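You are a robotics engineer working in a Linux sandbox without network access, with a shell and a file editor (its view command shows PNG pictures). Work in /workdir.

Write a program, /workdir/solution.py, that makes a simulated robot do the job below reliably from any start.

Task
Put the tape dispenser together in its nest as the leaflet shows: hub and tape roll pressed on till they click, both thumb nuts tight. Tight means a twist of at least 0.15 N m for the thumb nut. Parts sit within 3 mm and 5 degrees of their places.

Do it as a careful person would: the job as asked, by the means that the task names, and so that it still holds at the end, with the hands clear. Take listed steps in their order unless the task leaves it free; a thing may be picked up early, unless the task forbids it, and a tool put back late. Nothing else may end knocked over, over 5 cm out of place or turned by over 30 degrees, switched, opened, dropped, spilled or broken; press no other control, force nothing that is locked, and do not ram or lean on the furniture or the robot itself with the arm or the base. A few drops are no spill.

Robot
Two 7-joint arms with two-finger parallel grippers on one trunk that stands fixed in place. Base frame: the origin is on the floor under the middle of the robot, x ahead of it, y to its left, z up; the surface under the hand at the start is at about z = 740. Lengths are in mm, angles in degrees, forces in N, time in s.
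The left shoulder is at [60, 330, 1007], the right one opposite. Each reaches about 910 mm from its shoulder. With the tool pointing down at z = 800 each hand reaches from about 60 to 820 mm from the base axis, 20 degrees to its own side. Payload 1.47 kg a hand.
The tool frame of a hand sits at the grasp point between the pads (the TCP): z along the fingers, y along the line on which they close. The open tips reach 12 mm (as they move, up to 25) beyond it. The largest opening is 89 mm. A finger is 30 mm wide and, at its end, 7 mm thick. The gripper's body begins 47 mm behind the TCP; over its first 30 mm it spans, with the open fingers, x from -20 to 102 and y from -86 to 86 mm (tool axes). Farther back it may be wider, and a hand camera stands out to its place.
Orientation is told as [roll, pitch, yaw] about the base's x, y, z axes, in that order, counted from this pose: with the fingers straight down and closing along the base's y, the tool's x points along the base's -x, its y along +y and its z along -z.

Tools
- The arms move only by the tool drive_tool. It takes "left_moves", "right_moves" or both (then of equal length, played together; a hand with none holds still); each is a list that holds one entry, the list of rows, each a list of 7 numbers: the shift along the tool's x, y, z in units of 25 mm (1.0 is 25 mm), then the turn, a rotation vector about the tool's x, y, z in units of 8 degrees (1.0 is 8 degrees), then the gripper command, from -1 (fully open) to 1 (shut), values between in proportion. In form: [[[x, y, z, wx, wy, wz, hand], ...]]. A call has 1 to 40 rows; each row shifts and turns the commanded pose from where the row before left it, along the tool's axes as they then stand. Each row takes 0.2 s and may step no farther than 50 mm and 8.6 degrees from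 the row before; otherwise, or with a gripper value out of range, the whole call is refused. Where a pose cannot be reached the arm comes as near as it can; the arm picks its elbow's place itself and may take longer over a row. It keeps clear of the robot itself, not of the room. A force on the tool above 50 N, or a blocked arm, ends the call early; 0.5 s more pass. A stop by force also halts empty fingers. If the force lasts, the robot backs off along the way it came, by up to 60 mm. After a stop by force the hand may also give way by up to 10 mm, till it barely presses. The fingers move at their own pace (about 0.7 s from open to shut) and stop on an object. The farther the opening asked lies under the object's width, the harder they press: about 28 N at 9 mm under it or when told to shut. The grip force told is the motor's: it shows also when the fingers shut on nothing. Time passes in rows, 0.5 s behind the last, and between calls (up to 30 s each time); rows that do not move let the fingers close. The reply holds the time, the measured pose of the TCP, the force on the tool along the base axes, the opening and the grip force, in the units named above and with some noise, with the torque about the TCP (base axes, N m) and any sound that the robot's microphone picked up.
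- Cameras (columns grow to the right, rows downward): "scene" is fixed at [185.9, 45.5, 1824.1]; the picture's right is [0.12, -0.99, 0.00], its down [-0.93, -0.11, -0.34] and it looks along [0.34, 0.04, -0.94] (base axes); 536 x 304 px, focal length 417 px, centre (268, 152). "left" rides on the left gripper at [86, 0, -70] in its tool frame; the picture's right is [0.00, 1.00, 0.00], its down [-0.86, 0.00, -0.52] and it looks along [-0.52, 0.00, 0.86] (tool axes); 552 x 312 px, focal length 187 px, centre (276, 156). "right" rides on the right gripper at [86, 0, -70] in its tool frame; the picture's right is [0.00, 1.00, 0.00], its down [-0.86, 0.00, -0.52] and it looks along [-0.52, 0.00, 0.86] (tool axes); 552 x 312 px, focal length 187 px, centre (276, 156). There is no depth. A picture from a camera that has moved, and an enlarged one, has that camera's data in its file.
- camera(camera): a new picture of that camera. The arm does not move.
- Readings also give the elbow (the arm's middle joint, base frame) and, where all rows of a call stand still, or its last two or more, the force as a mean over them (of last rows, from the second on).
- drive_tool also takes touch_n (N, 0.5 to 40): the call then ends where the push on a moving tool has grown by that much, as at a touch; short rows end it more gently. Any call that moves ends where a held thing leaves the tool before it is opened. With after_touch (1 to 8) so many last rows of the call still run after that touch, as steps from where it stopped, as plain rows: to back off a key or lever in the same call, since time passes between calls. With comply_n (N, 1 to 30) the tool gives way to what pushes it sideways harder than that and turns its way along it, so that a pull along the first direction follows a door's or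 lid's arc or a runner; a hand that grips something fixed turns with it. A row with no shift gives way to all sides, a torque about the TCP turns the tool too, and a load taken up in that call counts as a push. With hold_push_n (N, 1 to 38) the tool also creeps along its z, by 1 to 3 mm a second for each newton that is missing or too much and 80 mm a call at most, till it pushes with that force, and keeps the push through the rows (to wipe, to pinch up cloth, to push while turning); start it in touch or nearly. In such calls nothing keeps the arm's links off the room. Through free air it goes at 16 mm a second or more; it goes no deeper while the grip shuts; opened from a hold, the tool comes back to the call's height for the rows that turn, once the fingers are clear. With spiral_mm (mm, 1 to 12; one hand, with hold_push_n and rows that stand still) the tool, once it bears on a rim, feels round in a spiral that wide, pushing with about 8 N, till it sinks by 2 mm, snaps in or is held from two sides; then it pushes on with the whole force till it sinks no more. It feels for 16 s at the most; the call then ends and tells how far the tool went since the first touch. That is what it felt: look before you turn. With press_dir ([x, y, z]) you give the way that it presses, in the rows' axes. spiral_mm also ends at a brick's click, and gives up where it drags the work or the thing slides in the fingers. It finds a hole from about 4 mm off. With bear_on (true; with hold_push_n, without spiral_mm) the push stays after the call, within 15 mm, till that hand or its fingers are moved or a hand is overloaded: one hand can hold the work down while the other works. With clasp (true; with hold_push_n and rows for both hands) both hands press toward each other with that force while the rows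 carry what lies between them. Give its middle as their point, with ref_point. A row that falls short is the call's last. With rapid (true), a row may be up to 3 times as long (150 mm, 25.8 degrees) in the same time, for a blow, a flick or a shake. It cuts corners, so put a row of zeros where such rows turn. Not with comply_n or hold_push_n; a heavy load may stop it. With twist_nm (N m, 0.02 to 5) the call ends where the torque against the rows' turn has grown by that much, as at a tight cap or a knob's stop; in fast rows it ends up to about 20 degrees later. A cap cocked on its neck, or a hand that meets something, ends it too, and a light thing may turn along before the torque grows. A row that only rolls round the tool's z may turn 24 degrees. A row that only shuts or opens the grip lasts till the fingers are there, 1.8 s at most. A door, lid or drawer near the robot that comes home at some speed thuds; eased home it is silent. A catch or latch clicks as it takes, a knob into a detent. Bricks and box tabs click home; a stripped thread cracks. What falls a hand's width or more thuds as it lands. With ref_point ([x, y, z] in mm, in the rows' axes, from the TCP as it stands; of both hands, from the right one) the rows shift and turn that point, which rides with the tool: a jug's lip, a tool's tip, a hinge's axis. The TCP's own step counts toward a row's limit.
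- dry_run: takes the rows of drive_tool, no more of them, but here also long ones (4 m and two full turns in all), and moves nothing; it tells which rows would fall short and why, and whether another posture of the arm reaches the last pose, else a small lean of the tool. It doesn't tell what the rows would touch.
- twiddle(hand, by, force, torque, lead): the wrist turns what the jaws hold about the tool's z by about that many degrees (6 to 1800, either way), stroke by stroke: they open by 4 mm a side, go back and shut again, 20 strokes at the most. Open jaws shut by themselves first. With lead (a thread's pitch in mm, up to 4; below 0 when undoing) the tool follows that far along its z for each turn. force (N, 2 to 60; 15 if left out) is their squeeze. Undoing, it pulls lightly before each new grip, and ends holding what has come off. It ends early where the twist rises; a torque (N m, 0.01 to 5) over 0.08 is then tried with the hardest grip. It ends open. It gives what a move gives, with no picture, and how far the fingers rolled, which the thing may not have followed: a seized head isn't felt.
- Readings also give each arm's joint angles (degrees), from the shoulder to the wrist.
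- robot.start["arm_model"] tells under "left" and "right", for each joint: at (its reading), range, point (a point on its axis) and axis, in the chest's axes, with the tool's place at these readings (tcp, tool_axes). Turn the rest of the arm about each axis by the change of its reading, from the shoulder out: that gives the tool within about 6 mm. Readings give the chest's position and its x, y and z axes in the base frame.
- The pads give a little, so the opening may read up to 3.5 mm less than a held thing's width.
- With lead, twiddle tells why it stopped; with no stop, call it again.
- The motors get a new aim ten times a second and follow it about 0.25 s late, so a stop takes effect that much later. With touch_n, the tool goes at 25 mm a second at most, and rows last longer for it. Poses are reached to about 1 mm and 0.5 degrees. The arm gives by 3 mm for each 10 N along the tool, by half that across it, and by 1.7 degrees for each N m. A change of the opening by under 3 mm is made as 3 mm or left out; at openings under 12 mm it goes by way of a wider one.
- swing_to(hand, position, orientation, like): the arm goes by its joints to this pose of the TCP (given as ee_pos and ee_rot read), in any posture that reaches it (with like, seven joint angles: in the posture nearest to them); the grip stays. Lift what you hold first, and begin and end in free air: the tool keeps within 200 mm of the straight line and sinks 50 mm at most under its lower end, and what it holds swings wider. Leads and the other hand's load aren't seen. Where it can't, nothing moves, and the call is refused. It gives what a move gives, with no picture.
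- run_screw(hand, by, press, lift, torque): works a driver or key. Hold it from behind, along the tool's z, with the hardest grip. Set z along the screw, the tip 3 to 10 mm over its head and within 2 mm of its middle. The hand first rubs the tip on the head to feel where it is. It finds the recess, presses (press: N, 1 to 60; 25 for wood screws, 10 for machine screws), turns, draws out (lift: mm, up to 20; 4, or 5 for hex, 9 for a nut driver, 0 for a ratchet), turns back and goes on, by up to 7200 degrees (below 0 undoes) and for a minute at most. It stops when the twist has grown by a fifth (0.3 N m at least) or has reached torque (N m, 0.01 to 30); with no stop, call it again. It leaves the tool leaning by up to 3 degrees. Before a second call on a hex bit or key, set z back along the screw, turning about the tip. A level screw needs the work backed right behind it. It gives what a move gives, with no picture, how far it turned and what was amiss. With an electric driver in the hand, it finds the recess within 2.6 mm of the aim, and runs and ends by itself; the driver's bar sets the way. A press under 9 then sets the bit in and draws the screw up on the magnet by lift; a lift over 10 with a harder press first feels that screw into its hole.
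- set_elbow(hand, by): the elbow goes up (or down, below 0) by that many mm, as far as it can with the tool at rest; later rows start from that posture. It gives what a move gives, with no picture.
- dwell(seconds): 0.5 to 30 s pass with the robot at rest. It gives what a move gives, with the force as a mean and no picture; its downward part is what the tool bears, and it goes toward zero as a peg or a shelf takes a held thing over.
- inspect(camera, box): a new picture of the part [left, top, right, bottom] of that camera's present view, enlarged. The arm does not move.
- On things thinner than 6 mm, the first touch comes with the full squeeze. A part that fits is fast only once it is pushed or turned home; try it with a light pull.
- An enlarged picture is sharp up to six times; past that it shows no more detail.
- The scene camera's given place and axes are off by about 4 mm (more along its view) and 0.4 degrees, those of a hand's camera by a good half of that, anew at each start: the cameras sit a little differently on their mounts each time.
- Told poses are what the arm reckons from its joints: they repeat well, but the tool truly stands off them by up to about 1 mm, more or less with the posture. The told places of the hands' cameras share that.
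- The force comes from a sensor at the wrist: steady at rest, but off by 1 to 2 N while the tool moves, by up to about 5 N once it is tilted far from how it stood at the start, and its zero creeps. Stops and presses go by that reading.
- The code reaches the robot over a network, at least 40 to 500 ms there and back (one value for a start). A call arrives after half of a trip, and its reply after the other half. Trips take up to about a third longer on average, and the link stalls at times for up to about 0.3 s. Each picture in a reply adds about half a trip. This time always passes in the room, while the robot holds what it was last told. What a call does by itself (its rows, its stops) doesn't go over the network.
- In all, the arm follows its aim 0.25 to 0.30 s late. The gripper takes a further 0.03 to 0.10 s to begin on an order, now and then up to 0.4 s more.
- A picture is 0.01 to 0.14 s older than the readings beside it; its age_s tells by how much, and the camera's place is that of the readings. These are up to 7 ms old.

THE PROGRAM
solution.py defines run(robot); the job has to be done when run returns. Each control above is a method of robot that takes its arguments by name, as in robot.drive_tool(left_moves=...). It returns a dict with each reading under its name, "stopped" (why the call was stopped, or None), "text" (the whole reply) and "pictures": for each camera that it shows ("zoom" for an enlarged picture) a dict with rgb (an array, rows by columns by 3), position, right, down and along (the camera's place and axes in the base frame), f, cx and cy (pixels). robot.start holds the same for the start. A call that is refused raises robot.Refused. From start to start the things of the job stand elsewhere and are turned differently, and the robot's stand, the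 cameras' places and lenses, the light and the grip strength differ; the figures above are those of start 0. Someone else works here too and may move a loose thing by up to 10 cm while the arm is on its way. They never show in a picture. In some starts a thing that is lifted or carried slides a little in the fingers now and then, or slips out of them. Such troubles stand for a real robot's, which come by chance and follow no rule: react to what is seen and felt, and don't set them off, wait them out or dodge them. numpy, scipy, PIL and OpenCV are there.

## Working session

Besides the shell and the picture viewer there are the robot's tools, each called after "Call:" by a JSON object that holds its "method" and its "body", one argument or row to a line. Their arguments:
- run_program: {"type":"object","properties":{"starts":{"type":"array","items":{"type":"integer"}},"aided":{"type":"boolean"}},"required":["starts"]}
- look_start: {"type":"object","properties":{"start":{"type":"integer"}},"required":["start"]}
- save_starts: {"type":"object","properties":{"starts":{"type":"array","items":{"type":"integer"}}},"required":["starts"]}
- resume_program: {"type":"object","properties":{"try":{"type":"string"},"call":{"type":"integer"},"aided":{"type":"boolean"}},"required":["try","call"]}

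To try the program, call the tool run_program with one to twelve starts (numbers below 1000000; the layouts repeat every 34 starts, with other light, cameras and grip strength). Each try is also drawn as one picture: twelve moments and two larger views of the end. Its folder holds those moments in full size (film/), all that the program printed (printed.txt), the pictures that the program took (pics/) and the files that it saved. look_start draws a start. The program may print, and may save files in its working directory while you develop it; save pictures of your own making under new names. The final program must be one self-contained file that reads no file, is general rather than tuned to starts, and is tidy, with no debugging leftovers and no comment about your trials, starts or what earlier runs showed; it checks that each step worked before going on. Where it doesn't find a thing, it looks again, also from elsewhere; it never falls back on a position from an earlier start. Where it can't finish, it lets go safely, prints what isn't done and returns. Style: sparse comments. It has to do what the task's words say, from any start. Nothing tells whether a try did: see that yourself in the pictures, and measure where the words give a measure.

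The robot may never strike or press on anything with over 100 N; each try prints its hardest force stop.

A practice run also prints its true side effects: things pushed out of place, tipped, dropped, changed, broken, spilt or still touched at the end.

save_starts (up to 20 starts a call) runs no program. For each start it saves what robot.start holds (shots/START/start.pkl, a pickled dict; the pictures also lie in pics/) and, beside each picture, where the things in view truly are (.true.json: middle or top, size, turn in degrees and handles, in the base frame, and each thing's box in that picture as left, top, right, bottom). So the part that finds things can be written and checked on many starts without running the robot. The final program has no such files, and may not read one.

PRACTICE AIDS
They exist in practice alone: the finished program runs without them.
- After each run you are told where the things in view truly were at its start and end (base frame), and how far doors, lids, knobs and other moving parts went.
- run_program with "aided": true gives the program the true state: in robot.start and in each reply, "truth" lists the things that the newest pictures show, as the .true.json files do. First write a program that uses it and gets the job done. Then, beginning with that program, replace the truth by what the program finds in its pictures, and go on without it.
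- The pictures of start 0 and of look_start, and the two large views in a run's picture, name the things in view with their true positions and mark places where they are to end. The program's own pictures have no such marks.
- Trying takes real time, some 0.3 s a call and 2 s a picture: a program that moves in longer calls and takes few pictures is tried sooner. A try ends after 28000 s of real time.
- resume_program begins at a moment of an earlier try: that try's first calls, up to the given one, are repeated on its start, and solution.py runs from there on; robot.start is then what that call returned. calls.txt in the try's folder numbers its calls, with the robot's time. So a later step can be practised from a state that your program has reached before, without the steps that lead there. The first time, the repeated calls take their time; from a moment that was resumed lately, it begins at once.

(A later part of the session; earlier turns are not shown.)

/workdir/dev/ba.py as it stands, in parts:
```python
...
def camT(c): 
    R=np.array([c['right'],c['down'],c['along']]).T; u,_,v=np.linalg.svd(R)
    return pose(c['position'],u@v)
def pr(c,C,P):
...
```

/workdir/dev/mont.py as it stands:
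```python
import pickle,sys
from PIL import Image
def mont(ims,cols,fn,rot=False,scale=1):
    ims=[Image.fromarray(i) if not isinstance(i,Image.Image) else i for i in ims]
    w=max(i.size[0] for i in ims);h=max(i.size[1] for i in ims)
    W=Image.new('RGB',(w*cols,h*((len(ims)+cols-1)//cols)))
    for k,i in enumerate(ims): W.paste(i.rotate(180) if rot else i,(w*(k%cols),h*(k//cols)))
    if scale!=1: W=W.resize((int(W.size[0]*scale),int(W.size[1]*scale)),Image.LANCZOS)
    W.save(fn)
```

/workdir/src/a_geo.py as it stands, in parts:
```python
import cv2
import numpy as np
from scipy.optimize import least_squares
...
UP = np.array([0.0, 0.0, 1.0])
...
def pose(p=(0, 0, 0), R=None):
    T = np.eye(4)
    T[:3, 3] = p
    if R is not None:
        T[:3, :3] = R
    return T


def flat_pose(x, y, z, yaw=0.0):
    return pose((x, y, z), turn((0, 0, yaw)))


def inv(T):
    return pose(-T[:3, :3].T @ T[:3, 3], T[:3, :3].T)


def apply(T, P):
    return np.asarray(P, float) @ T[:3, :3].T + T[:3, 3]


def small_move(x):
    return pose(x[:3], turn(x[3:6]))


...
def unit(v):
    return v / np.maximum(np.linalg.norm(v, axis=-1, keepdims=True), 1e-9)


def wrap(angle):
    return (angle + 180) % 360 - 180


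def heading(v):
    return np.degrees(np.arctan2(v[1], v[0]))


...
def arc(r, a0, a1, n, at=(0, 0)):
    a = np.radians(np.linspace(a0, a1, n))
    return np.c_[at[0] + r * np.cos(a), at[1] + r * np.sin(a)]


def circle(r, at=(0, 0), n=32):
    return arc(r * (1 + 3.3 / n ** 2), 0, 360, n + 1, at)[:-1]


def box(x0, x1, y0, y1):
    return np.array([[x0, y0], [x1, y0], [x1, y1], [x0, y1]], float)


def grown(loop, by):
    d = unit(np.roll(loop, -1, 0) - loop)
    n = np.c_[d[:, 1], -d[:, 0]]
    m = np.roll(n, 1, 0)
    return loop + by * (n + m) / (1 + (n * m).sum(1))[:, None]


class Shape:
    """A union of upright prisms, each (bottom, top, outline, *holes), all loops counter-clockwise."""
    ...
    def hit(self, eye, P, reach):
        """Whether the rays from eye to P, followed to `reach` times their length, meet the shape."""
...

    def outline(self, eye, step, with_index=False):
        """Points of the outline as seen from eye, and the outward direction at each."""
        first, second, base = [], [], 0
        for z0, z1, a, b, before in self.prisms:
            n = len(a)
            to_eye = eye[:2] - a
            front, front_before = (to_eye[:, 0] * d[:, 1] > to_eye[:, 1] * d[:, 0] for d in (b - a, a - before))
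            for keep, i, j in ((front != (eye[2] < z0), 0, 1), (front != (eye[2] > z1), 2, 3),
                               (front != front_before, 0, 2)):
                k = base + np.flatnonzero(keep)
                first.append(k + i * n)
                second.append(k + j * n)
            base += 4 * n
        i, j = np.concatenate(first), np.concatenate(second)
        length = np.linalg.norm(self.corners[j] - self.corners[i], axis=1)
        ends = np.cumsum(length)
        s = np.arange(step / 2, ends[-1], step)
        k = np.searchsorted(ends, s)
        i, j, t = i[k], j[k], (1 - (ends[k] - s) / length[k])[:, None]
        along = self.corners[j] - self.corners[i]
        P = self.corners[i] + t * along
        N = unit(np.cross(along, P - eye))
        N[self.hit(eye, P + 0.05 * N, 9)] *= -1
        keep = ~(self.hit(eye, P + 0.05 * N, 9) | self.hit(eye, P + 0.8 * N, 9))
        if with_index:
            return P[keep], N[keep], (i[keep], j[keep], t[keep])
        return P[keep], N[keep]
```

View /workdir/dev/a.png

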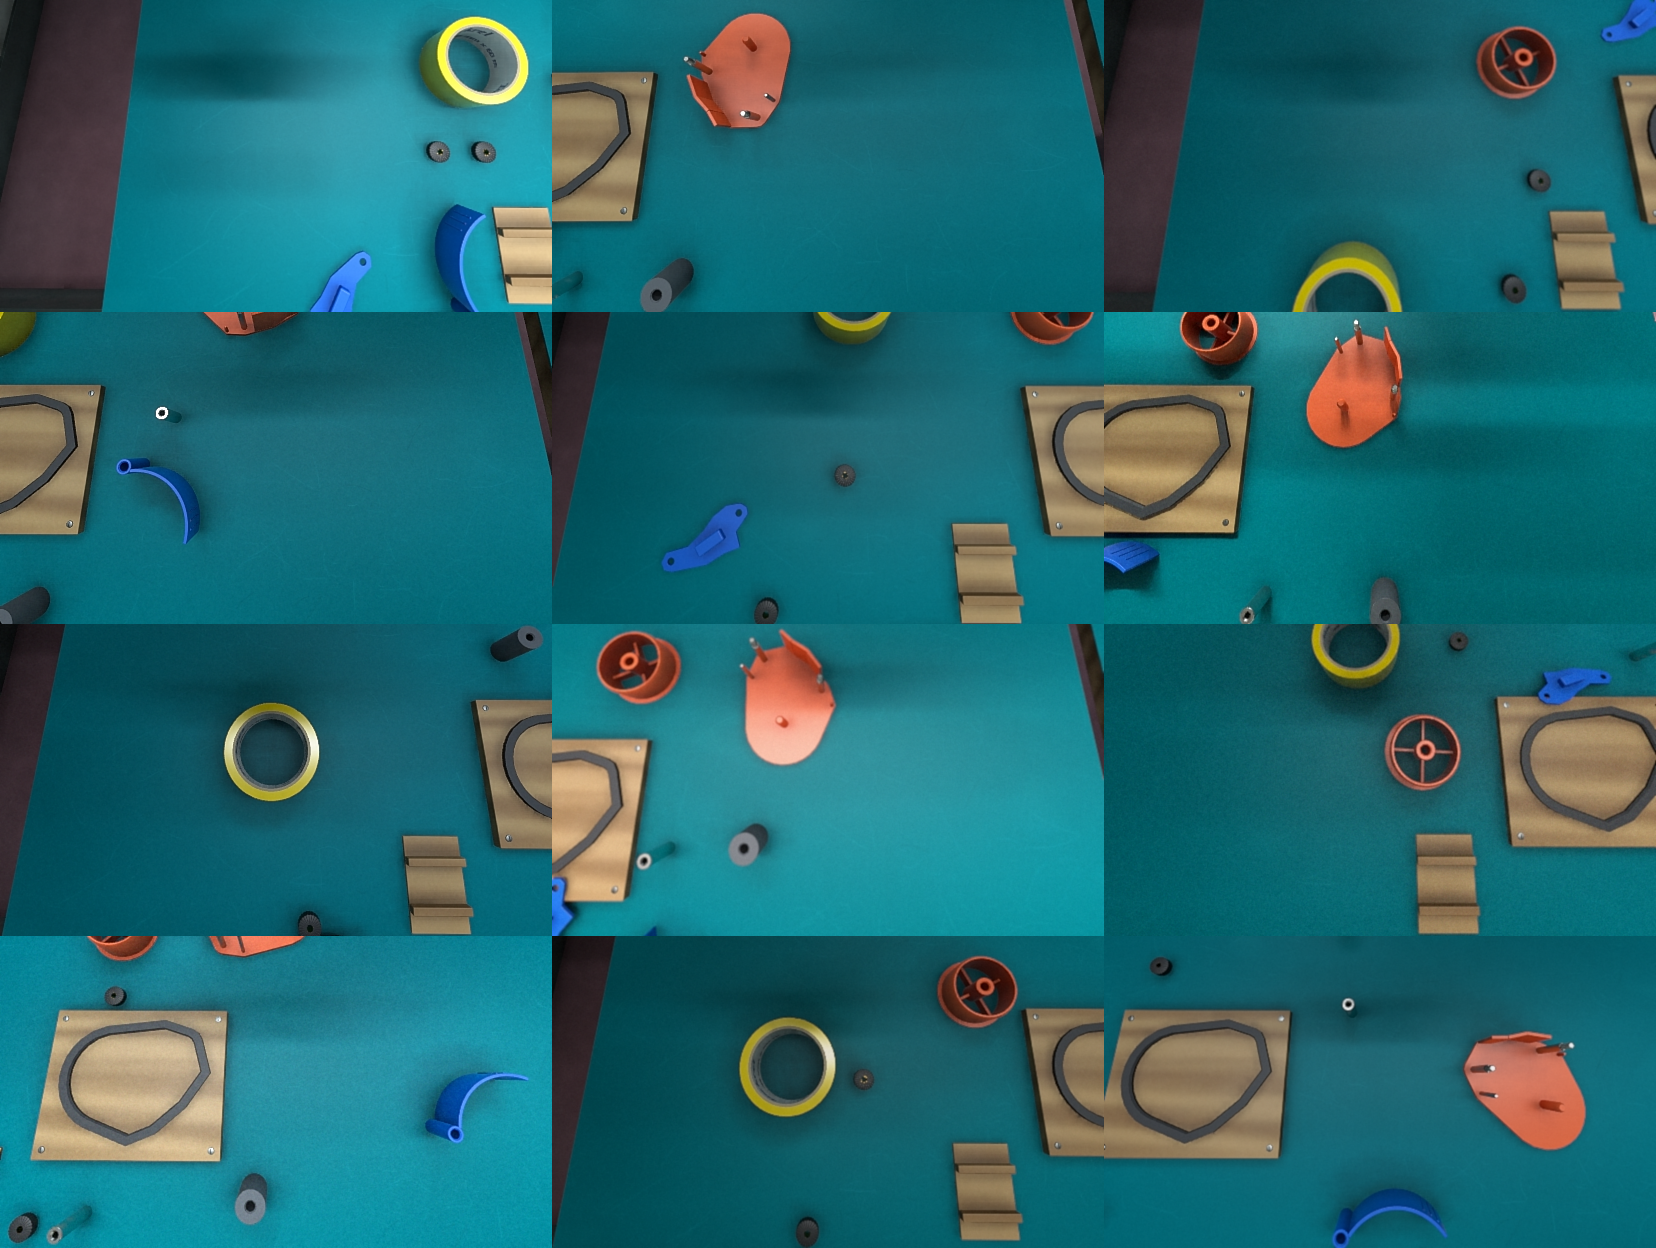

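```bash
cd /workdir/dev && python - <<'E'
import pickle,numpy as np,cv2
from mont import mont
ims=[]
for s in range(34,46):
    S=pickle.load(open(f'../runs/008_start{s}/shots.pkl','rb'))
    im=cv2.GaussianBlur(S[1 if s%2 else 5]['rgb'].astype(np.float32),(0,0),0.8)
    r,g,b=cv2.split(im); A=r-(g+b)/2; B=(g-b)*.866
    hue=np.degrees(np.arctan2(B,A))%360; ch=np.hypot(A,B); V=im.max(2)
    t=(np.abs(hue-187)<20)&(ch>0.3*V); th=np.median(hue[t])
    h,_=np.histogram((hue[ch>0.2*V+5]+20)%360-20,np.arange(-20,250,5))
    print(s,round(th),' '.join(f'{int(np.log2(x+1)):2d}' for x in h[:24]),'|',' '.join(f'{int(np.log2(x+1)):2d}' for x in h[37:]))
    o=np.zeros(im.shape,np.uint8)
    col=ch>0.15*V+5
    o[col&((hue<22)|(hue>345))]=(255,80,0); o[col&(hue>22)&(hue<46)]=(170,130,70); o[col&(hue>46)&(hue<100)]=(255,255,0); o[col&(hue>th+12)&(hue<260)]=(0,0,255); o[col&(np.abs(hue-th)<12)]=(0,90,90)
    ims.append(o)
print('      ',' '.join(f'{x%100:2d}' for x in range(-20,100,5)),'|',' '.join(f'{x%100:2d}' for x in range(165,245,5)))
mont(ims,3,'a.png',rot=True)
E
```

```text
34 187  0  0  0  0  0  0  0  0  0  0  8 11  6  1  2 10  9  7  6  6  6  7  8  7 |  6  6  7  8 16  9  8  8  9 11 10  7  0  0  0  0
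35 186  0  0  0  0  1 11 12  0  0  0  8 12 12  6  5  4  2  0  0  0  0  0  0  0 |  4  5  7  9 17  8  7  3  0  0  0  0  0  0  0  0
36 187  0  0  0  4  8 10 10  2  0  0 11 12  9  6  8 10  7  6  8  7  6  6  5  5 |  5  6  8  9 16  9  7  6  6  6 10  7  0  0  0  0
37 187  0  0  0  0  0  6 10  6  0  0  9 12 11  6  5  5  4  9  7  4  3  3  3  2 |  5  6  7  8 17  9  9  7  8  9  8  6  5  2  0  0
38 186  0  0  0  1  3  8 10  0  0  0 10 13  9  6  6  9  6  5  6  7  7  6  5  5 |  6  7  7  9 17  8  7  7  7  7 10  8  0  0  0  0
39 183  0  0  0  2  8  9 13  8  3  2 10 13 11  6  5  4  4  3  2  1  1  0  0  0 |  5  7  8 17  9  7  6  6  6  8  9  5  0  0  0  0
40 188  0  0  0  0  0  0  0  0  0  0 11 12 10  6  6 10  7  5  5  5  4  4  4  4 |  5  7  8  8 17 11  8  7  1  0  0  0  0  0  0  0
41 185  0  0  0  0  6 11 13  9  4  8 13  9  6  5  2  0  0  0  0  0  0  0  0  0 |  3  6  7 16 15  7  6  5  5  7  9  5  4  4  2  1
42 185  0  0  1  4  7 10  8  0  1  8 13 13  7  6 10  7  6  6  6  6  5  5  4  4 |  6  7  8 16 15  6  6  6  6  7 10  6  4  3  0  0
43 187  0  0  1  1  4  8 11  0  0  1 10 14  8  0  0  0  0  0  0  0  0  0  1  0 |  3  5  7  8 17  9  8  8  8 10  8  5  0  0  0  0
44 185  0  0  0  2  7 10 10  0  0  2 12 12  7  6 11  8  6  5  5  5  4  4  4  4 |  6  7  8 14 16  7  4  0  0  0  0  0  0  0  0  0
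45 187  0  0  0  2  4 11 12  0  0  3 12 13  5  2  0  0  0  0  0  0  0  0  0  0 |  0  5  7  8 17  8  7  7  8 10  9  6  2  0  0  0
       80 85 90 95  0  5 10 15 20 25 30 35 40 45 50 55 60 65 70 75 80 85 90 95 | 65 70 75 80 85 90 95  0  5 10 15 20 25 30 35 40
```

View /workdir/dev/a.png

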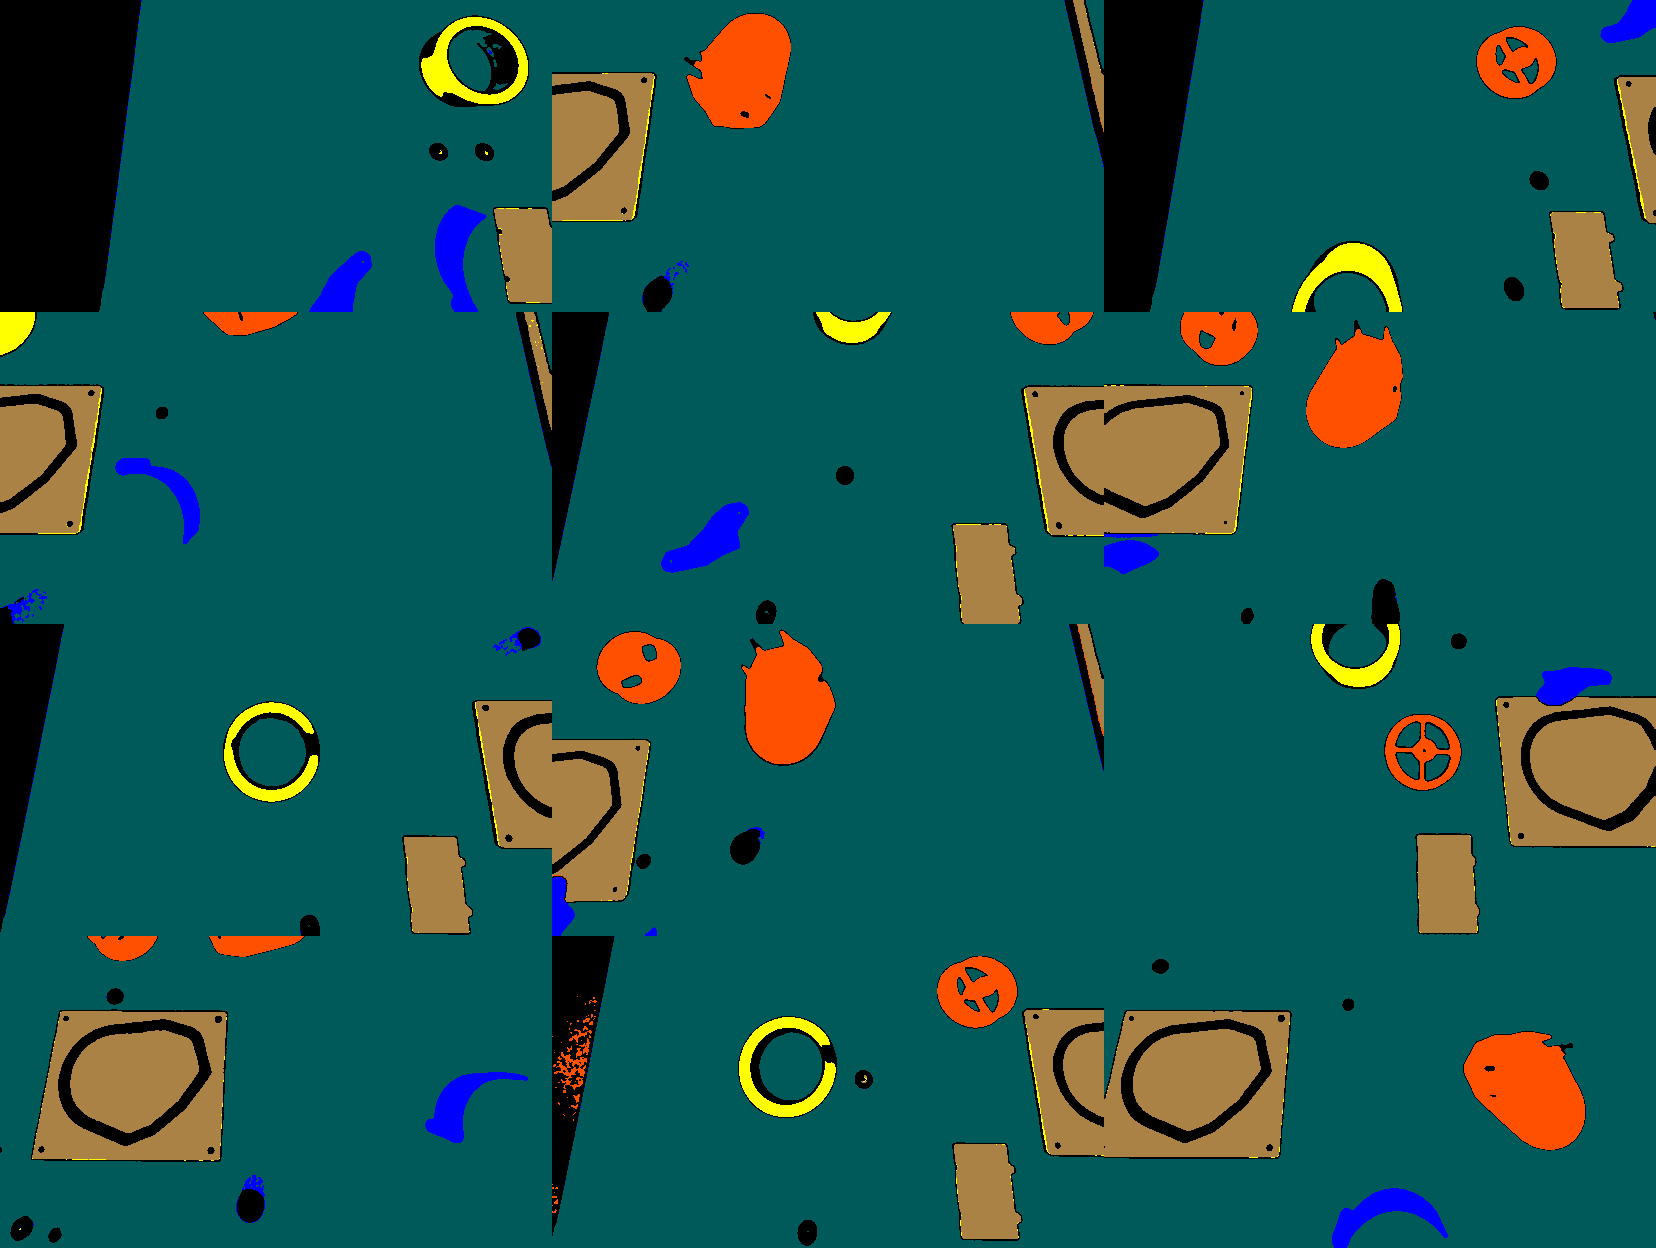

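```bash
cd /workdir && cp src/a_geo.py dev/a_geo_old.py && python - <<'E'
s=open('src/a_geo.py').read()
s=s.replace('''    def outline(self, eye, step, with_index=False):
        """Points of the outline as seen from eye, and the outward direction at each."""''','''    def outline(self, eye, step):
        """Points of the outline as seen from eye, with the outward direction and the tangent at each."""''')
s=s.replace('''        if with_index:
            return P[keep], N[keep], (i[keep], j[keep], t[keep])
        return P[keep], N[keep]
''','''        return P[keep], N[keep], unit(along[keep])

    def paint(self, canvas, pixels):
        """Fill the shape's picture, given the pixel of each of its corners."""
        pixels = np.round(pixels * 16).astype(np.int32)
        for _, _, *loops in self.source:
            ends = np.cumsum([len(loop) for loop in loops])
            own, pixels = pixels[:4 * ends[-1]].reshape(4, -1, 2), pixels[4 * ends[-1]:]
            cv2.fillPoly(canvas, np.split(own[2], ends[:-1]), 1, shift=4)
            for side in own[[0, 1, 3, 2]].transpose(1, 0, 2).copy():
                cv2.fillConvexPoly(canvas, side, 1, shift=4)

    @cached_property
    def points(self):
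        """Points spread over the walls and tops."""
        out = []
        for z0, z1, a, b, _ in self.prisms:
            rim = np.vstack([np.linspace(p, q, int(np.hypot(*(q - p)) / 3) + 1, False) for p, q in zip(a, b)])
            out += [np.c_[rim, np.full(len(rim), z)] for z in np.linspace(z1, z0, int((z1 - z0) / 10) + 2)]
            (x0, y0), (x1, y1) = a.min(0), a.max(0)
            grid = np.mgrid[x0:x1:5, y0:y1:5, z1:z1 + 0.5].reshape(3, -1).T
            out.append(grid[self.hit(UP * 1e4, grid - 0.01 * UP, 1)])
        return np.vstack(out)
''')
s=s.replace('import cv2\n','from functools import cached_property\n\nimport cv2\n',1)
open('src/a_geo.py','w').write(s)
E
cat > src/b_parts.py <<'E'


# ---------------------------------------------------------------- the dispenser

TABLE_Z = 740.0
STUD_A, STUD_B, PIN, STOP_PIN = (-78, -33), (-43, 41), (-54, -45), (-26, 55)
STUD_TOP = 73
FRAME_OUTLINE = np.vstack([[(15.9, 43.2), (-26.25, 58.6), (-48.2, 49.9), (-77.4, 25.2), (-98.2, -5.5), (-88.5, -37.0),
                            (-84.75, -42.6), (-55.1, -52.1), (8.1, -45.2)], arc(46.1, -66, 58, 11)])
FRAME_WALL = [(-95.5, -8.2), (-85.3, 4.5), (-75.5, 22.75), (-56.3, 38.7),
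              (-59.0, 41.0), (-77.3, 24.7), (-87.2, 7.1), (-98.4, -6.0)]
PLATE_OUTLINE = np.array([(-31.93, -9.87), (-19.99, -19.85), (-20.91, -41.12), (-16.12, -46.01), (-8.27, -45.99),
                          (3.83, -35.99), (9.8, -20.15), (10.87, -3.51), (16.08, 17.74), (32.07, 33.74), (31.11, 43.53),
                          (24.46, 47.45), (16.5, 44.53), (-10.99, 21.17), (-21.25, 2.77)]) / 1.013
PLATE_HOLES = ((-12.0, -36.7), (23.0, 37.3))
COVER_AXIS, COVER_EYE = (0, -38), (-43, 3)
FRAME_IN_NEST = flat_pose(25.07, -4.91, 12)


def tube(z0, z1, outer, inner, at=(0, 0)):
    return z0, z1, circle(outer, at), circle(inner, at)


def face(z, *loops):
    return Shape((z - 0.1, z, *loops))


class Kind:
    """A kind of thing. `body` is its bulk, `patch` what shows in its colour, and `marks` are the
    (shape, colour) outlines that fix its pose; a mark with no colour is a plain edge."""

    def __init__(self, name, colour, body, marks=None, patch=None, turns=360):
        self.name, self.colour, self.body, self.turns = name, colour, body, turns
        self.patch = patch or body
        self.marks = marks or [(self.patch, colour)]
        low, high = body.corners.min(0), body.corners.max(0)
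        self.middle, self.height = (low + high) / 2, high[2]
        self.radius = np.linalg.norm(body.corners - self.middle, axis=1).max()


BOARD = box(-99.9, 99.9, -79.9, 79.9)
RIM = [grown(FRAME_OUTLINE, by) + FRAME_IN_NEST[:2, 3] for by in (11.1, 0.7)]
NEST = Kind("nest", "wood", Shape((0, 12, BOARD), (12, 17, *RIM)),
            marks=[(face(12, BOARD), "wood")], patch=face(12, BOARD, RIM[0]) + face(12, RIM[1]))
REST = Kind("plate rest", "wood", turns=180,
            body=Shape((0, 4, box(-30, 30, -45, 45)), (4, 14, box(-30, 30, -26, -18)), (4, 14, box(-30, 30, 18, 26))))

FRAME_PLASTIC = Shape((0, 5, FRAME_OUTLINE), (5, 57, FRAME_WALL), (5, 41, circle(5, n=12)),
                      (5, 20, circle(2.5, STOP_PIN, 8)))
FRAME_STEEL = Shape((5, 55, circle(2.5, PIN, 12)), *[(5, z, circle(r, at, 12)) for at in (STUD_A, STUD_B)
                                                     for z, r in ((57, 4), (STUD_TOP, 3))])
FRAME = Kind("frame", "orange", FRAME_PLASTIC + FRAME_STEEL, patch=FRAME_PLASTIC)
HUB = Kind("hub", "orange", turns=0,
           body=Shape(tube(0, 2, 42, 34), tube(2, 38, 37.5, 34), (0, 38, circle(10))))
TAPE = Kind("tape roll", "yellow", Shape(tube(0, 48, 49.5, 38)), turns=0,
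            marks=[(face(48, circle(49.5), circle(40.8)), "yellow")], patch=face(48, circle(49.5), circle(40.8)))
SLEEVE = Kind("guide sleeve", "grey", Shape((0, 50, circle(6.5))), turns=0,
              marks=[(face(50, circle(6.5)), "grey")], patch=face(50, circle(7)))
ROLLER = Kind("rubber roller", "grey", Shape((0, 50, circle(14))), turns=0)
COVER_WALL = np.vstack([arc(56, 23.5, 130.7, 20, COVER_AXIS), arc(53.2, 130.7, 23.5, 20, COVER_AXIS)])
COVER = Kind("palm cover", "blue", Shape((0, 50, COVER_WALL), (0, 50, circle(7.35, COVER_EYE))))
RIB = apply(flat_pose(-3.5, 0, 0, 65), np.c_[box(-14, 14, -5, 5), np.zeros(4)])[:, :2]
PLATE = Kind("side plate", "blue", Shape((0, 4, PLATE_OUTLINE), (4, 13, RIB)),
             marks=[(face(4, PLATE_OUTLINE) + Shape((4, 13, RIB)), "blue")])
NUT = Kind("thumb nut", "grey", Shape((0, 10.8, circle(11.5)), (10.8, 12, circle(7))), turns=0)
KINDS = (NEST, REST, FRAME, HUB, TAPE, SLEEVE, ROLLER, COVER, PLATE, NUT)
E
cat > src/c_vision.py <<'E'


# ---------------------------------------------------------------- vision

def colour_masks(rgb):
    """Sorts the pixels by hue, which glare leaves alone."""
    r, g, b = cv2.split(rgb)
    across, along = 0.866 * (g - b), r - (g + b) / 2
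    hue = (np.degrees(np.arctan2(across, along)) + 30) % 360 - 30
    chroma, value = np.hypot(across, along), rgb.max(2)
    vivid = chroma > 0.15 * value + 5
    teal = vivid & (np.abs(hue - 186) < 12)
    table_hue = np.median(hue[teal]) if teal.mean() > 0.05 else 186
    masks = {"table": vivid & (np.abs(hue - table_hue) < 12),
             "orange": vivid & (hue > -8) & (hue < 22),
             "wood": vivid & (hue >= 22) & (hue < 47),
             "yellow": (chroma > 0.06 * value + 12) & (hue >= 47) & (hue < 70),
             "blue": (chroma > 0.25 * value + 12) & (hue >= table_hue + 14) & (hue < 260)}
    masks["grey"] = ~np.any(list(masks.values()), 0)
    return {name: mask.astype(np.float32) for name, mask in masks.items()}


def sample(image, pixels, how=cv2.INTER_LINEAR):
    pixels = pixels.astype(np.float32)
    return cv2.remap(image, pixels[..., 0], pixels[..., 1], how)


class View:
    """A picture with its camera. `mount` corrects the told camera pose; `covers` are the (pose, shape) in the way."""

    def __init__(self, picture, mount, covers=()):
        self.rgb = cv2.GaussianBlur(np.asarray(picture["rgb"], np.float32), (0, 0), 0.7)
        self.masks = colour_masks(self.rgb)
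        self.size = np.array(self.rgb.shape[1::-1])
        self.f, self.centre = picture["f"], np.array([picture["cx"], picture["cy"]]) - 0.5
        self.told, self.mount, self.covers = camera_pose(picture), mount, list(covers)

    @property
    def camera(self):
        return self.told @ small_move(self.mount)

    def project(self, P):
        Q = apply(inv(self.camera), P)
        return Q[..., :2] / np.maximum(Q[..., 2:], 1) * self.f + self.centre

    def on_level(self, pixels, z):
        camera = self.camera
        flat = (np.asarray(pixels, float) - self.centre) / self.f
        rays = flat @ camera[:3, :2].T + camera[:3, 2]
        return camera[:3, 3] + rays * (z - camera[2, 3]) / np.minimum(rays[..., 2:], -0.05)

    def shows(self, P, margin=3):
        pixels = self.project(P)
        seen = ((pixels > margin) & (pixels < self.size - 1 - margin)).all(1)
        for T, shape in self.covers:
            seen &= ~shape.hit(apply(inv(T), self.camera[:3, 3]), apply(inv(T), P), 1)
        return seen

    def edges(self, T, shape, colour, reach):
        """Looks for the shape's outline up to `reach` mm from where pose T puts it. Gives, for each outline point
        in view, the point, its outward direction, how far outward the edge is (nan if none) and a pixel's size."""
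        eye = self.camera[:3, 3]
        P, N, along = shape.outline(apply(inv(T), eye), np.clip(np.ptp(shape.corners, axis=0).max() / 50, 0.5, 3))
        P, N, along = apply(T, P), N @ T[:3, :3].T, along @ T[:3, :3].T
        seen = self.shows(P)
        P, N, along = P[seen], N[seen], along[seen]
        if not len(P):
            return P, N, np.zeros(0), np.zeros(0)
        pixels = self.project(P)
        outward, tangent = (self.project(P + 0.1 * N) - pixels) * 10, unit(self.project(P + 0.1 * along) - pixels)
        outward -= tangent * (outward * tangent).sum(1)[:, None]
        grain = 1 / np.linalg.norm(outward, axis=1)
        half = int(np.clip(reach / np.median(grain), 2, 60)) + 2
        s = np.arange(-half, half + 0.1, 0.5)
        lines = np.clip(pixels[:, None] + s[:, None] * unit(outward)[:, None], 0, self.size - 1)
        member = sample(self.masks[colour], lines) if colour else None
        if colour and reach > 1:
            drop, least = member[:, :-2] - member[:, 2:], 0.3
        else:
            rgb = sample(self.rgb, lines, cv2.INTER_CUBIC)
            contrast = unit(rgb[:, 0] - rgb[:, -1]) if colour != "wood" else np.array([[1.0, 0, 0]])
            level = (rgb * contrast[:, None]).sum(2)
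            drop, least = level[:, :-2] - level[:, 2:], 2.5
            if colour:
                drop *= (member[:, :len(s) // 2].max(1) > 0.5)[:, None] & (member[:, -1:] < 0.5)
        k = np.argmax((drop * (1 - 0.6 * np.abs(s[1:-1]) / half))[:, 1:-1], 1) + 1
        a, b, c = (drop[np.arange(len(k)), k + j] for j in (-1, 0, 1))
        shift = 0.25 * (a - c) / np.minimum(a - 2 * b + c, -1e-6)
        found = (b > least) & (np.abs(shift) < 0.75)
        return P, N, np.where(found, (s[k + 1] + shift) * grain, np.nan), grain


def camera_pose(picture):
    u, _, v = np.linalg.svd(np.array([picture["right"], picture["down"], picture["along"]], float).T)
    return pose(picture["position"], u @ v)


def edge_rows(view, T, marks, reach):
    """Edge measurements of one view: points, directions, offsets, weights, and the share that fits."""
    P, N, off, grain = (np.concatenate(x) for x in zip(*[view.edges(T, *mark, reach) for mark in marks]))
    found = np.isfinite(off)
    share = np.sum(np.abs(off[found]) < 0.4 + 0.7 * grain[found]) / max(len(off), 12)
    P, N, off, grain = P[found], N[found], off[found], grain[found]
    return P, N, off, np.sqrt(16 / max(len(off), 32)) / (0.12 + 0.2 * grain), share


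def leverage(P, N, frame):
    """How far each point moves along N for a small move (mm, degrees) of `frame` along and about its own axes."""
    N = N @ frame[:3, :3]
    return np.c_[N, np.radians(np.cross(apply(inv(frame), P), N))]


def robust_step(J, off, weight, so_far, spread, reach):
    step = np.zeros(J.shape[1])
    for scale in (reach, reach / 2, reach / 3, reach / 3):
        w = weight / np.sqrt(1 + ((off - J @ step) / scale) ** 2)
        A, b = np.vstack([J * w[:, None], np.diag(1 / spread)]), np.r_[off * w, -so_far / spread]
        step = np.linalg.lstsq(A, b, rcond=None)[0]
    return step


def fit(marks, T, views, spread, reach=6, frame=None):
    """Moves pose T till the marks lie on the views' edges. `spread` is how far it is likely off along and about
    the axes of `frame`. Gives the pose and, for each view, the share of the outline that fits."""
    frame = T if frame is None else frame
    local, spread, x = inv(frame) @ T, np.maximum(spread, 1e-3), np.zeros(6)
    for reach in [r for r in (reach, reach, reach / 2, reach / 4) if r > 1] + [1, 0.7, 0.7]:
        moved = frame @ small_move(x)
        *rows, shares = zip(*[edge_rows(view, moved @ local, marks, reach) for view in views])
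        P, N, off, weight = (np.concatenate(r) for r in rows)
        x += robust_step(leverage(P, N, moved), off, weight / max(reach, 1), x, spread, reach)
    return frame @ small_move(x) @ local, np.array(shares)


def calibrate(mount, nest, views):
    """Finds, from views of the nest, how a camera truly sits (into `mount`) and where the nest is."""
    spread, x = np.array([2.5, 2.5, 2.5, 0.25, 0.25, 0.25, 20, 20, 1e-3, 1e-3, 1e-3, 10]), np.zeros(12)
    for reach in (10, 6, 3, 1, 0.7, 0.7):
        T, rows = nest @ small_move(x[6:]), []
        for view in views:
            P, N, off, weight, _ = edge_rows(view, T, NEST.marks, reach)
            rows.append((np.c_[-leverage(P, N, view.camera), leverage(P, N, T)], off, weight))
        x += robust_step(*(np.concatenate(r) for r in zip(*rows)), x, spread, reach)
        mount[:] = x[:6]
    return nest @ small_move(x[6:])


def match_patch(view, kind, at, poses):
    """Slides the kind's patch, in each pose, over its colour around a point: the best score and pose."""
    cell, play = np.clip(kind.radius / 40, 0.6, 3), 0.6 * kind.radius
    eye, z = view.camera[:3, 3], at[2]
    slant = np.hypot(*(at - eye)[:2]) / (eye[2] - z)
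    inner, extra = int((kind.radius + slant * kind.height + 8) / cell), int(play / cell)
    steps = np.arange(-inner - extra, inner + extra + 1) * cell
    pixels = view.project(at + np.stack(np.meshgrid(steps, steps, [0]), -1)[:, :, 0])
    picture = sample(view.masks[kind.colour], pixels)
    picture += 0.4 * (1 - sample(np.ones_like(view.masks[kind.colour]), pixels))
    best = (-1, None)
    for T in poses:
        rays = apply(T, kind.patch.corners) - eye
        shadow = eye[:2] + rays[:, :2] * (z - eye[2]) / rays[:, 2:]
        centring = at[:2] - (shadow.min(0) + shadow.max(0)) / 2
        inside = np.zeros((2 * inner + 1,) * 2, np.float32)
        kind.patch.paint(inside, (shadow + centring - at[:2]) / cell + inner)
        around = cv2.dilate(inside, cv2.getStructuringElement(cv2.MORPH_ELLIPSE, (13, 13)))
        around -= cv2.dilate(inside, np.ones((3, 3)))
        scores = cv2.matchTemplate(picture, inside / inside.sum() - around / around.sum(), cv2.TM_CCORR)
        _, score, _, where = cv2.minMaxLoc(cv2.GaussianBlur(scores, (3, 3), 0))
        if score > best[0]:
            best = (score, pose((*(centring + (np.array(where) - extra) * cell), 0)) @ T)
    return best


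def detect(view, kind):
    """Things of that kind standing on the table in the view, as (score, pose), the best first."""
    eye, z = view.camera[:3, 3], TABLE_Z + kind.patch.corners[:, 2].mean()
    mask = cv2.morphologyEx(view.masks[kind.colour], cv2.MORPH_OPEN, np.ones((3, 3)))
    loops, _ = cv2.findContours(mask.astype(np.uint8), cv2.RETR_LIST, cv2.CHAIN_APPROX_SIMPLE)
    span = np.ptp(kind.patch.corners[:, :2], axis=0).max() / 2
    found = []
    for loop in loops:
        if cv2.contourArea(loop, True) > -12:
            continue
        (x, y), radius = cv2.minEnclosingCircle(view.on_level(loop[:, 0], z)[:, :2].astype(np.float32))
        if not 0.65 * span < radius < 2.2 * kind.radius or np.hypot(x - eye[0], y - eye[1]) > 1.6 * (eye[2] - z):
            continue
        yaws = range(0, kind.turns or 1, 10)
        poses = [flat_pose(x, y, TABLE_Z, yaw) @ pose(-kind.middle * (1, 1, 0)) for yaw in yaws]
        score, T = match_patch(view, kind, np.array([x, y, z]), poses)
        if score > 0.4:
            tilt = 15 if kind is PLATE else 0
            T, (share,) = fit(kind.marks, T, [view], (9, 9, 8 if tilt else 2, tilt, tilt, 9 if kind.turns else 0))
            whole = view.shows(apply(T, kind.patch.corners)).mean()
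            found.append((score, share, whole, T))
    return sorted(found, key=lambda f: -f[0])
E
cat > dev/lib.py <<'E'
import glob,pickle,sys,time
for _f in sorted(glob.glob('/workdir/src/[a-y]_*.py')): exec(compile(open(_f).read(),_f,'exec'))
from mont import mont
np.set_printoptions(precision=2,suppress=True,linewidth=170)
TN={'dispenser frame':FRAME,'guide sleeve':SLEEVE,'rubber roller':ROLLER,'palm cover':COVER,'side plate':PLATE,'roll hub':HUB,'spare tape roll':TAPE,'thumb nut':NUT,'plate rest':REST}
def draw(view,items,k=2,step=1.5,gain=1):
    im=cv2.resize(np.clip(view.rgb*gain,0,255).astype(np.uint8),None,fx=k,fy=k,interpolation=cv2.INTER_CUBIC)
    for T,sh in items:
        P=apply(T,sh.outline(apply(inv(T),view.camera[:3,3]),step)[0])
        ok=view.shows(P)
        for (u,v),o in zip((view.project(P)+.5)*k,ok):
            if 0<=u<im.shape[1] and 0<=v<im.shape[0]: im[int(v),int(u)]=(255,255,255) if o else (255,0,255)
    return im
E
cat > dev/d1.py <<'E'
from lib import *
good={k.name:[] for k in KINDS}; bad={k.name:[] for k in KINDS}
t0=time.time()
for s in range(34,46):
    S=pickle.load(open(f'../runs/008_start{s}/shots.pkl','rb'))
    tr=[(TN[n],np.array(c)) for n,c in S[8] if n in TN]
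    best={}
    for i,p in enumerate(S[:8]):
        v=View(p,np.zeros(6))
        for k in KINDS:
            for sc,sh,wh,T in detect(v,k):
                m=apply(T,k.middle)
                d=[(np.hypot(*(m-c)[:2]),j) for j,(kk,c) in enumerate(tr) if kk is k] or [(0 if abs(wrap(heading(T[:,0])+90))<3 else 99,-1)]
                e,j=min(d)
                if e<12:
                    if sc*sh*wh>best.get(j,(0,))[0]: best[j]=(sc*sh*wh,sc,sh,wh,e,s,i)
                else: bad[k.name].append((sc*sh*wh,sc,sh,wh,e,s,i,*m[:2]))
    for j,(k,c) in list(enumerate(tr))+[(-1,(NEST,0))]: good[k.name].append(best.get(j,(0,0,0,0,0,s,0)))
for n in good:
    print(n); print(np.array(sorted(good[n]))[[0,1,-1]]); print('  bad',np.array(sorted(bad[n])[-2:]))
print(time.time()-t0)
E
cd dev && python d1.py
```

```text
nest
[[ 0.56  0.67  0.99  0.84  0.   38.    3.  ]
 [ 0.56  0.66  0.98  0.86  0.   40.    3.  ]
 [ 0.85  0.86  1.    1.    0.   43.    1.  ]]
  bad []
plate rest
[[ 0.28  0.5   0.56  1.    1.89 37.    3.  ]
 [ 0.57  0.73  0.79  1.    3.13 39.    3.  ]
 [ 0.85  0.92  0.93  1.    2.61 42.    6.  ]]
  bad [[  0.3    0.58   0.83   0.62 203.2   35.     4.   547.31 -58.26]
 [  0.3    0.58   0.83   0.62 203.2   35.     4.   547.32 -58.23]]
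frame
[[ 0.58  0.73  0.79  1.    0.95 34.    0.  ]
 [ 0.71  0.94  0.76  1.    4.89 45.    1.  ]
 [ 0.86  0.95  0.91  1.    1.15 40.    1.  ]]
  bad [[  0.13   0.54   0.24   1.   179.79  41.     1.   491.09  73.71]
 [  0.14   0.73   0.23   0.81  14.36  39.     7.   514.51 257.72]]
hub
[[ 0.46  0.74  0.61  1.    3.48 39.    7.  ]
 [ 0.53  0.73  0.76  0.96  3.05 40.    7.  ]
 [ 0.67  0.8   0.84  1.    3.46 37.    5.  ]]
  bad [[  0.07   0.41   0.25   0.65 193.86  41.     3.   549.93 249.42]
 [  0.1    0.45   0.39   0.6  191.88  39.     3.   545.82 255.63]]
tape roll
[[ 0.48  0.84  0.57  1.    1.87 34.    5.  ]
 [ 0.56  0.73  0.76  1.    3.84 45.    7.  ]
 [ 0.91  0.93  0.98  1.    1.26 42.    4.  ]]
  bad []
guide sleeve
[[ 0.18  0.69  0.27  1.    2.96 40.    3.  ]
 [ 0.38  0.61  0.65  0.97  4.35 43.    1.  ]
 [ 0.9   0.9   1.    1.    1.29 42.    7.  ]]
  bad [[  0.33   0.49   0.68   1.   159.87  34.     1.   527.92 239.92]
 [  0.37   0.82   0.45   1.   385.73  34.     3.   620.74 -53.72]]
rubber roller
[[ 0.23  0.48  0.47  1.    1.64 38.    1.  ]
 [ 0.3   0.7   0.43  1.   10.92 37.    3.  ]
 [ 0.78  0.78  1.    1.    1.41 40.    7.  ]]
  bad [[   0.11    0.41    0.28    1.    324.82   37.      5.    613.8  -247.3 ]
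 [   0.15    0.43    0.41    0.81  195.31   35.      6.    806.21  -35.52]]
palm cover
[[ 0.45  0.84  0.54  1.    2.45 39.    3.  ]
 [ 0.48  0.82  0.58  1.    2.24 36.    1.  ]
 [ 0.73  0.9   0.81  1.    0.51 41.    2.  ]]
  bad [[   0.24    0.75    0.32    1.     98.54   34.      3.    746.97 -203.86]
 [   0.25    0.75    0.33    1.    439.02   44.      7.    372.49 -171.34]]
side plate
[[ 0.77  0.87  0.91  0.97  1.42 37.    3.  ]
 [ 0.83  0.9   0.92  1.    3.69 42.    5.  ]
 [ 0.94  0.95  0.98  1.    3.42 43.    3.  ]]
  bad [[   0.32    0.73    0.44    1.    441.03   44.      2.    711.82   72.16]
 [   0.37    0.72    0.52    1.    128.14   34.      6.    714.52 -110.42]]
thumb nut
[[ 0.42  0.64  0.65  1.    3.57 37.    4.  ]
 [ 0.43  0.62  0.7   1.    3.38 40.    4.  ]
 [ 0.7   0.71  0.99  1.    1.59 35.    5.  ]]
  bad [[  0.38   0.61   0.66   0.95 430.88  39.     3.   856.42  97.88]
 [  0.43   0.63   0.68   1.   223.19  43.     2.   859.17 229.79]]
42.20269060134888
```

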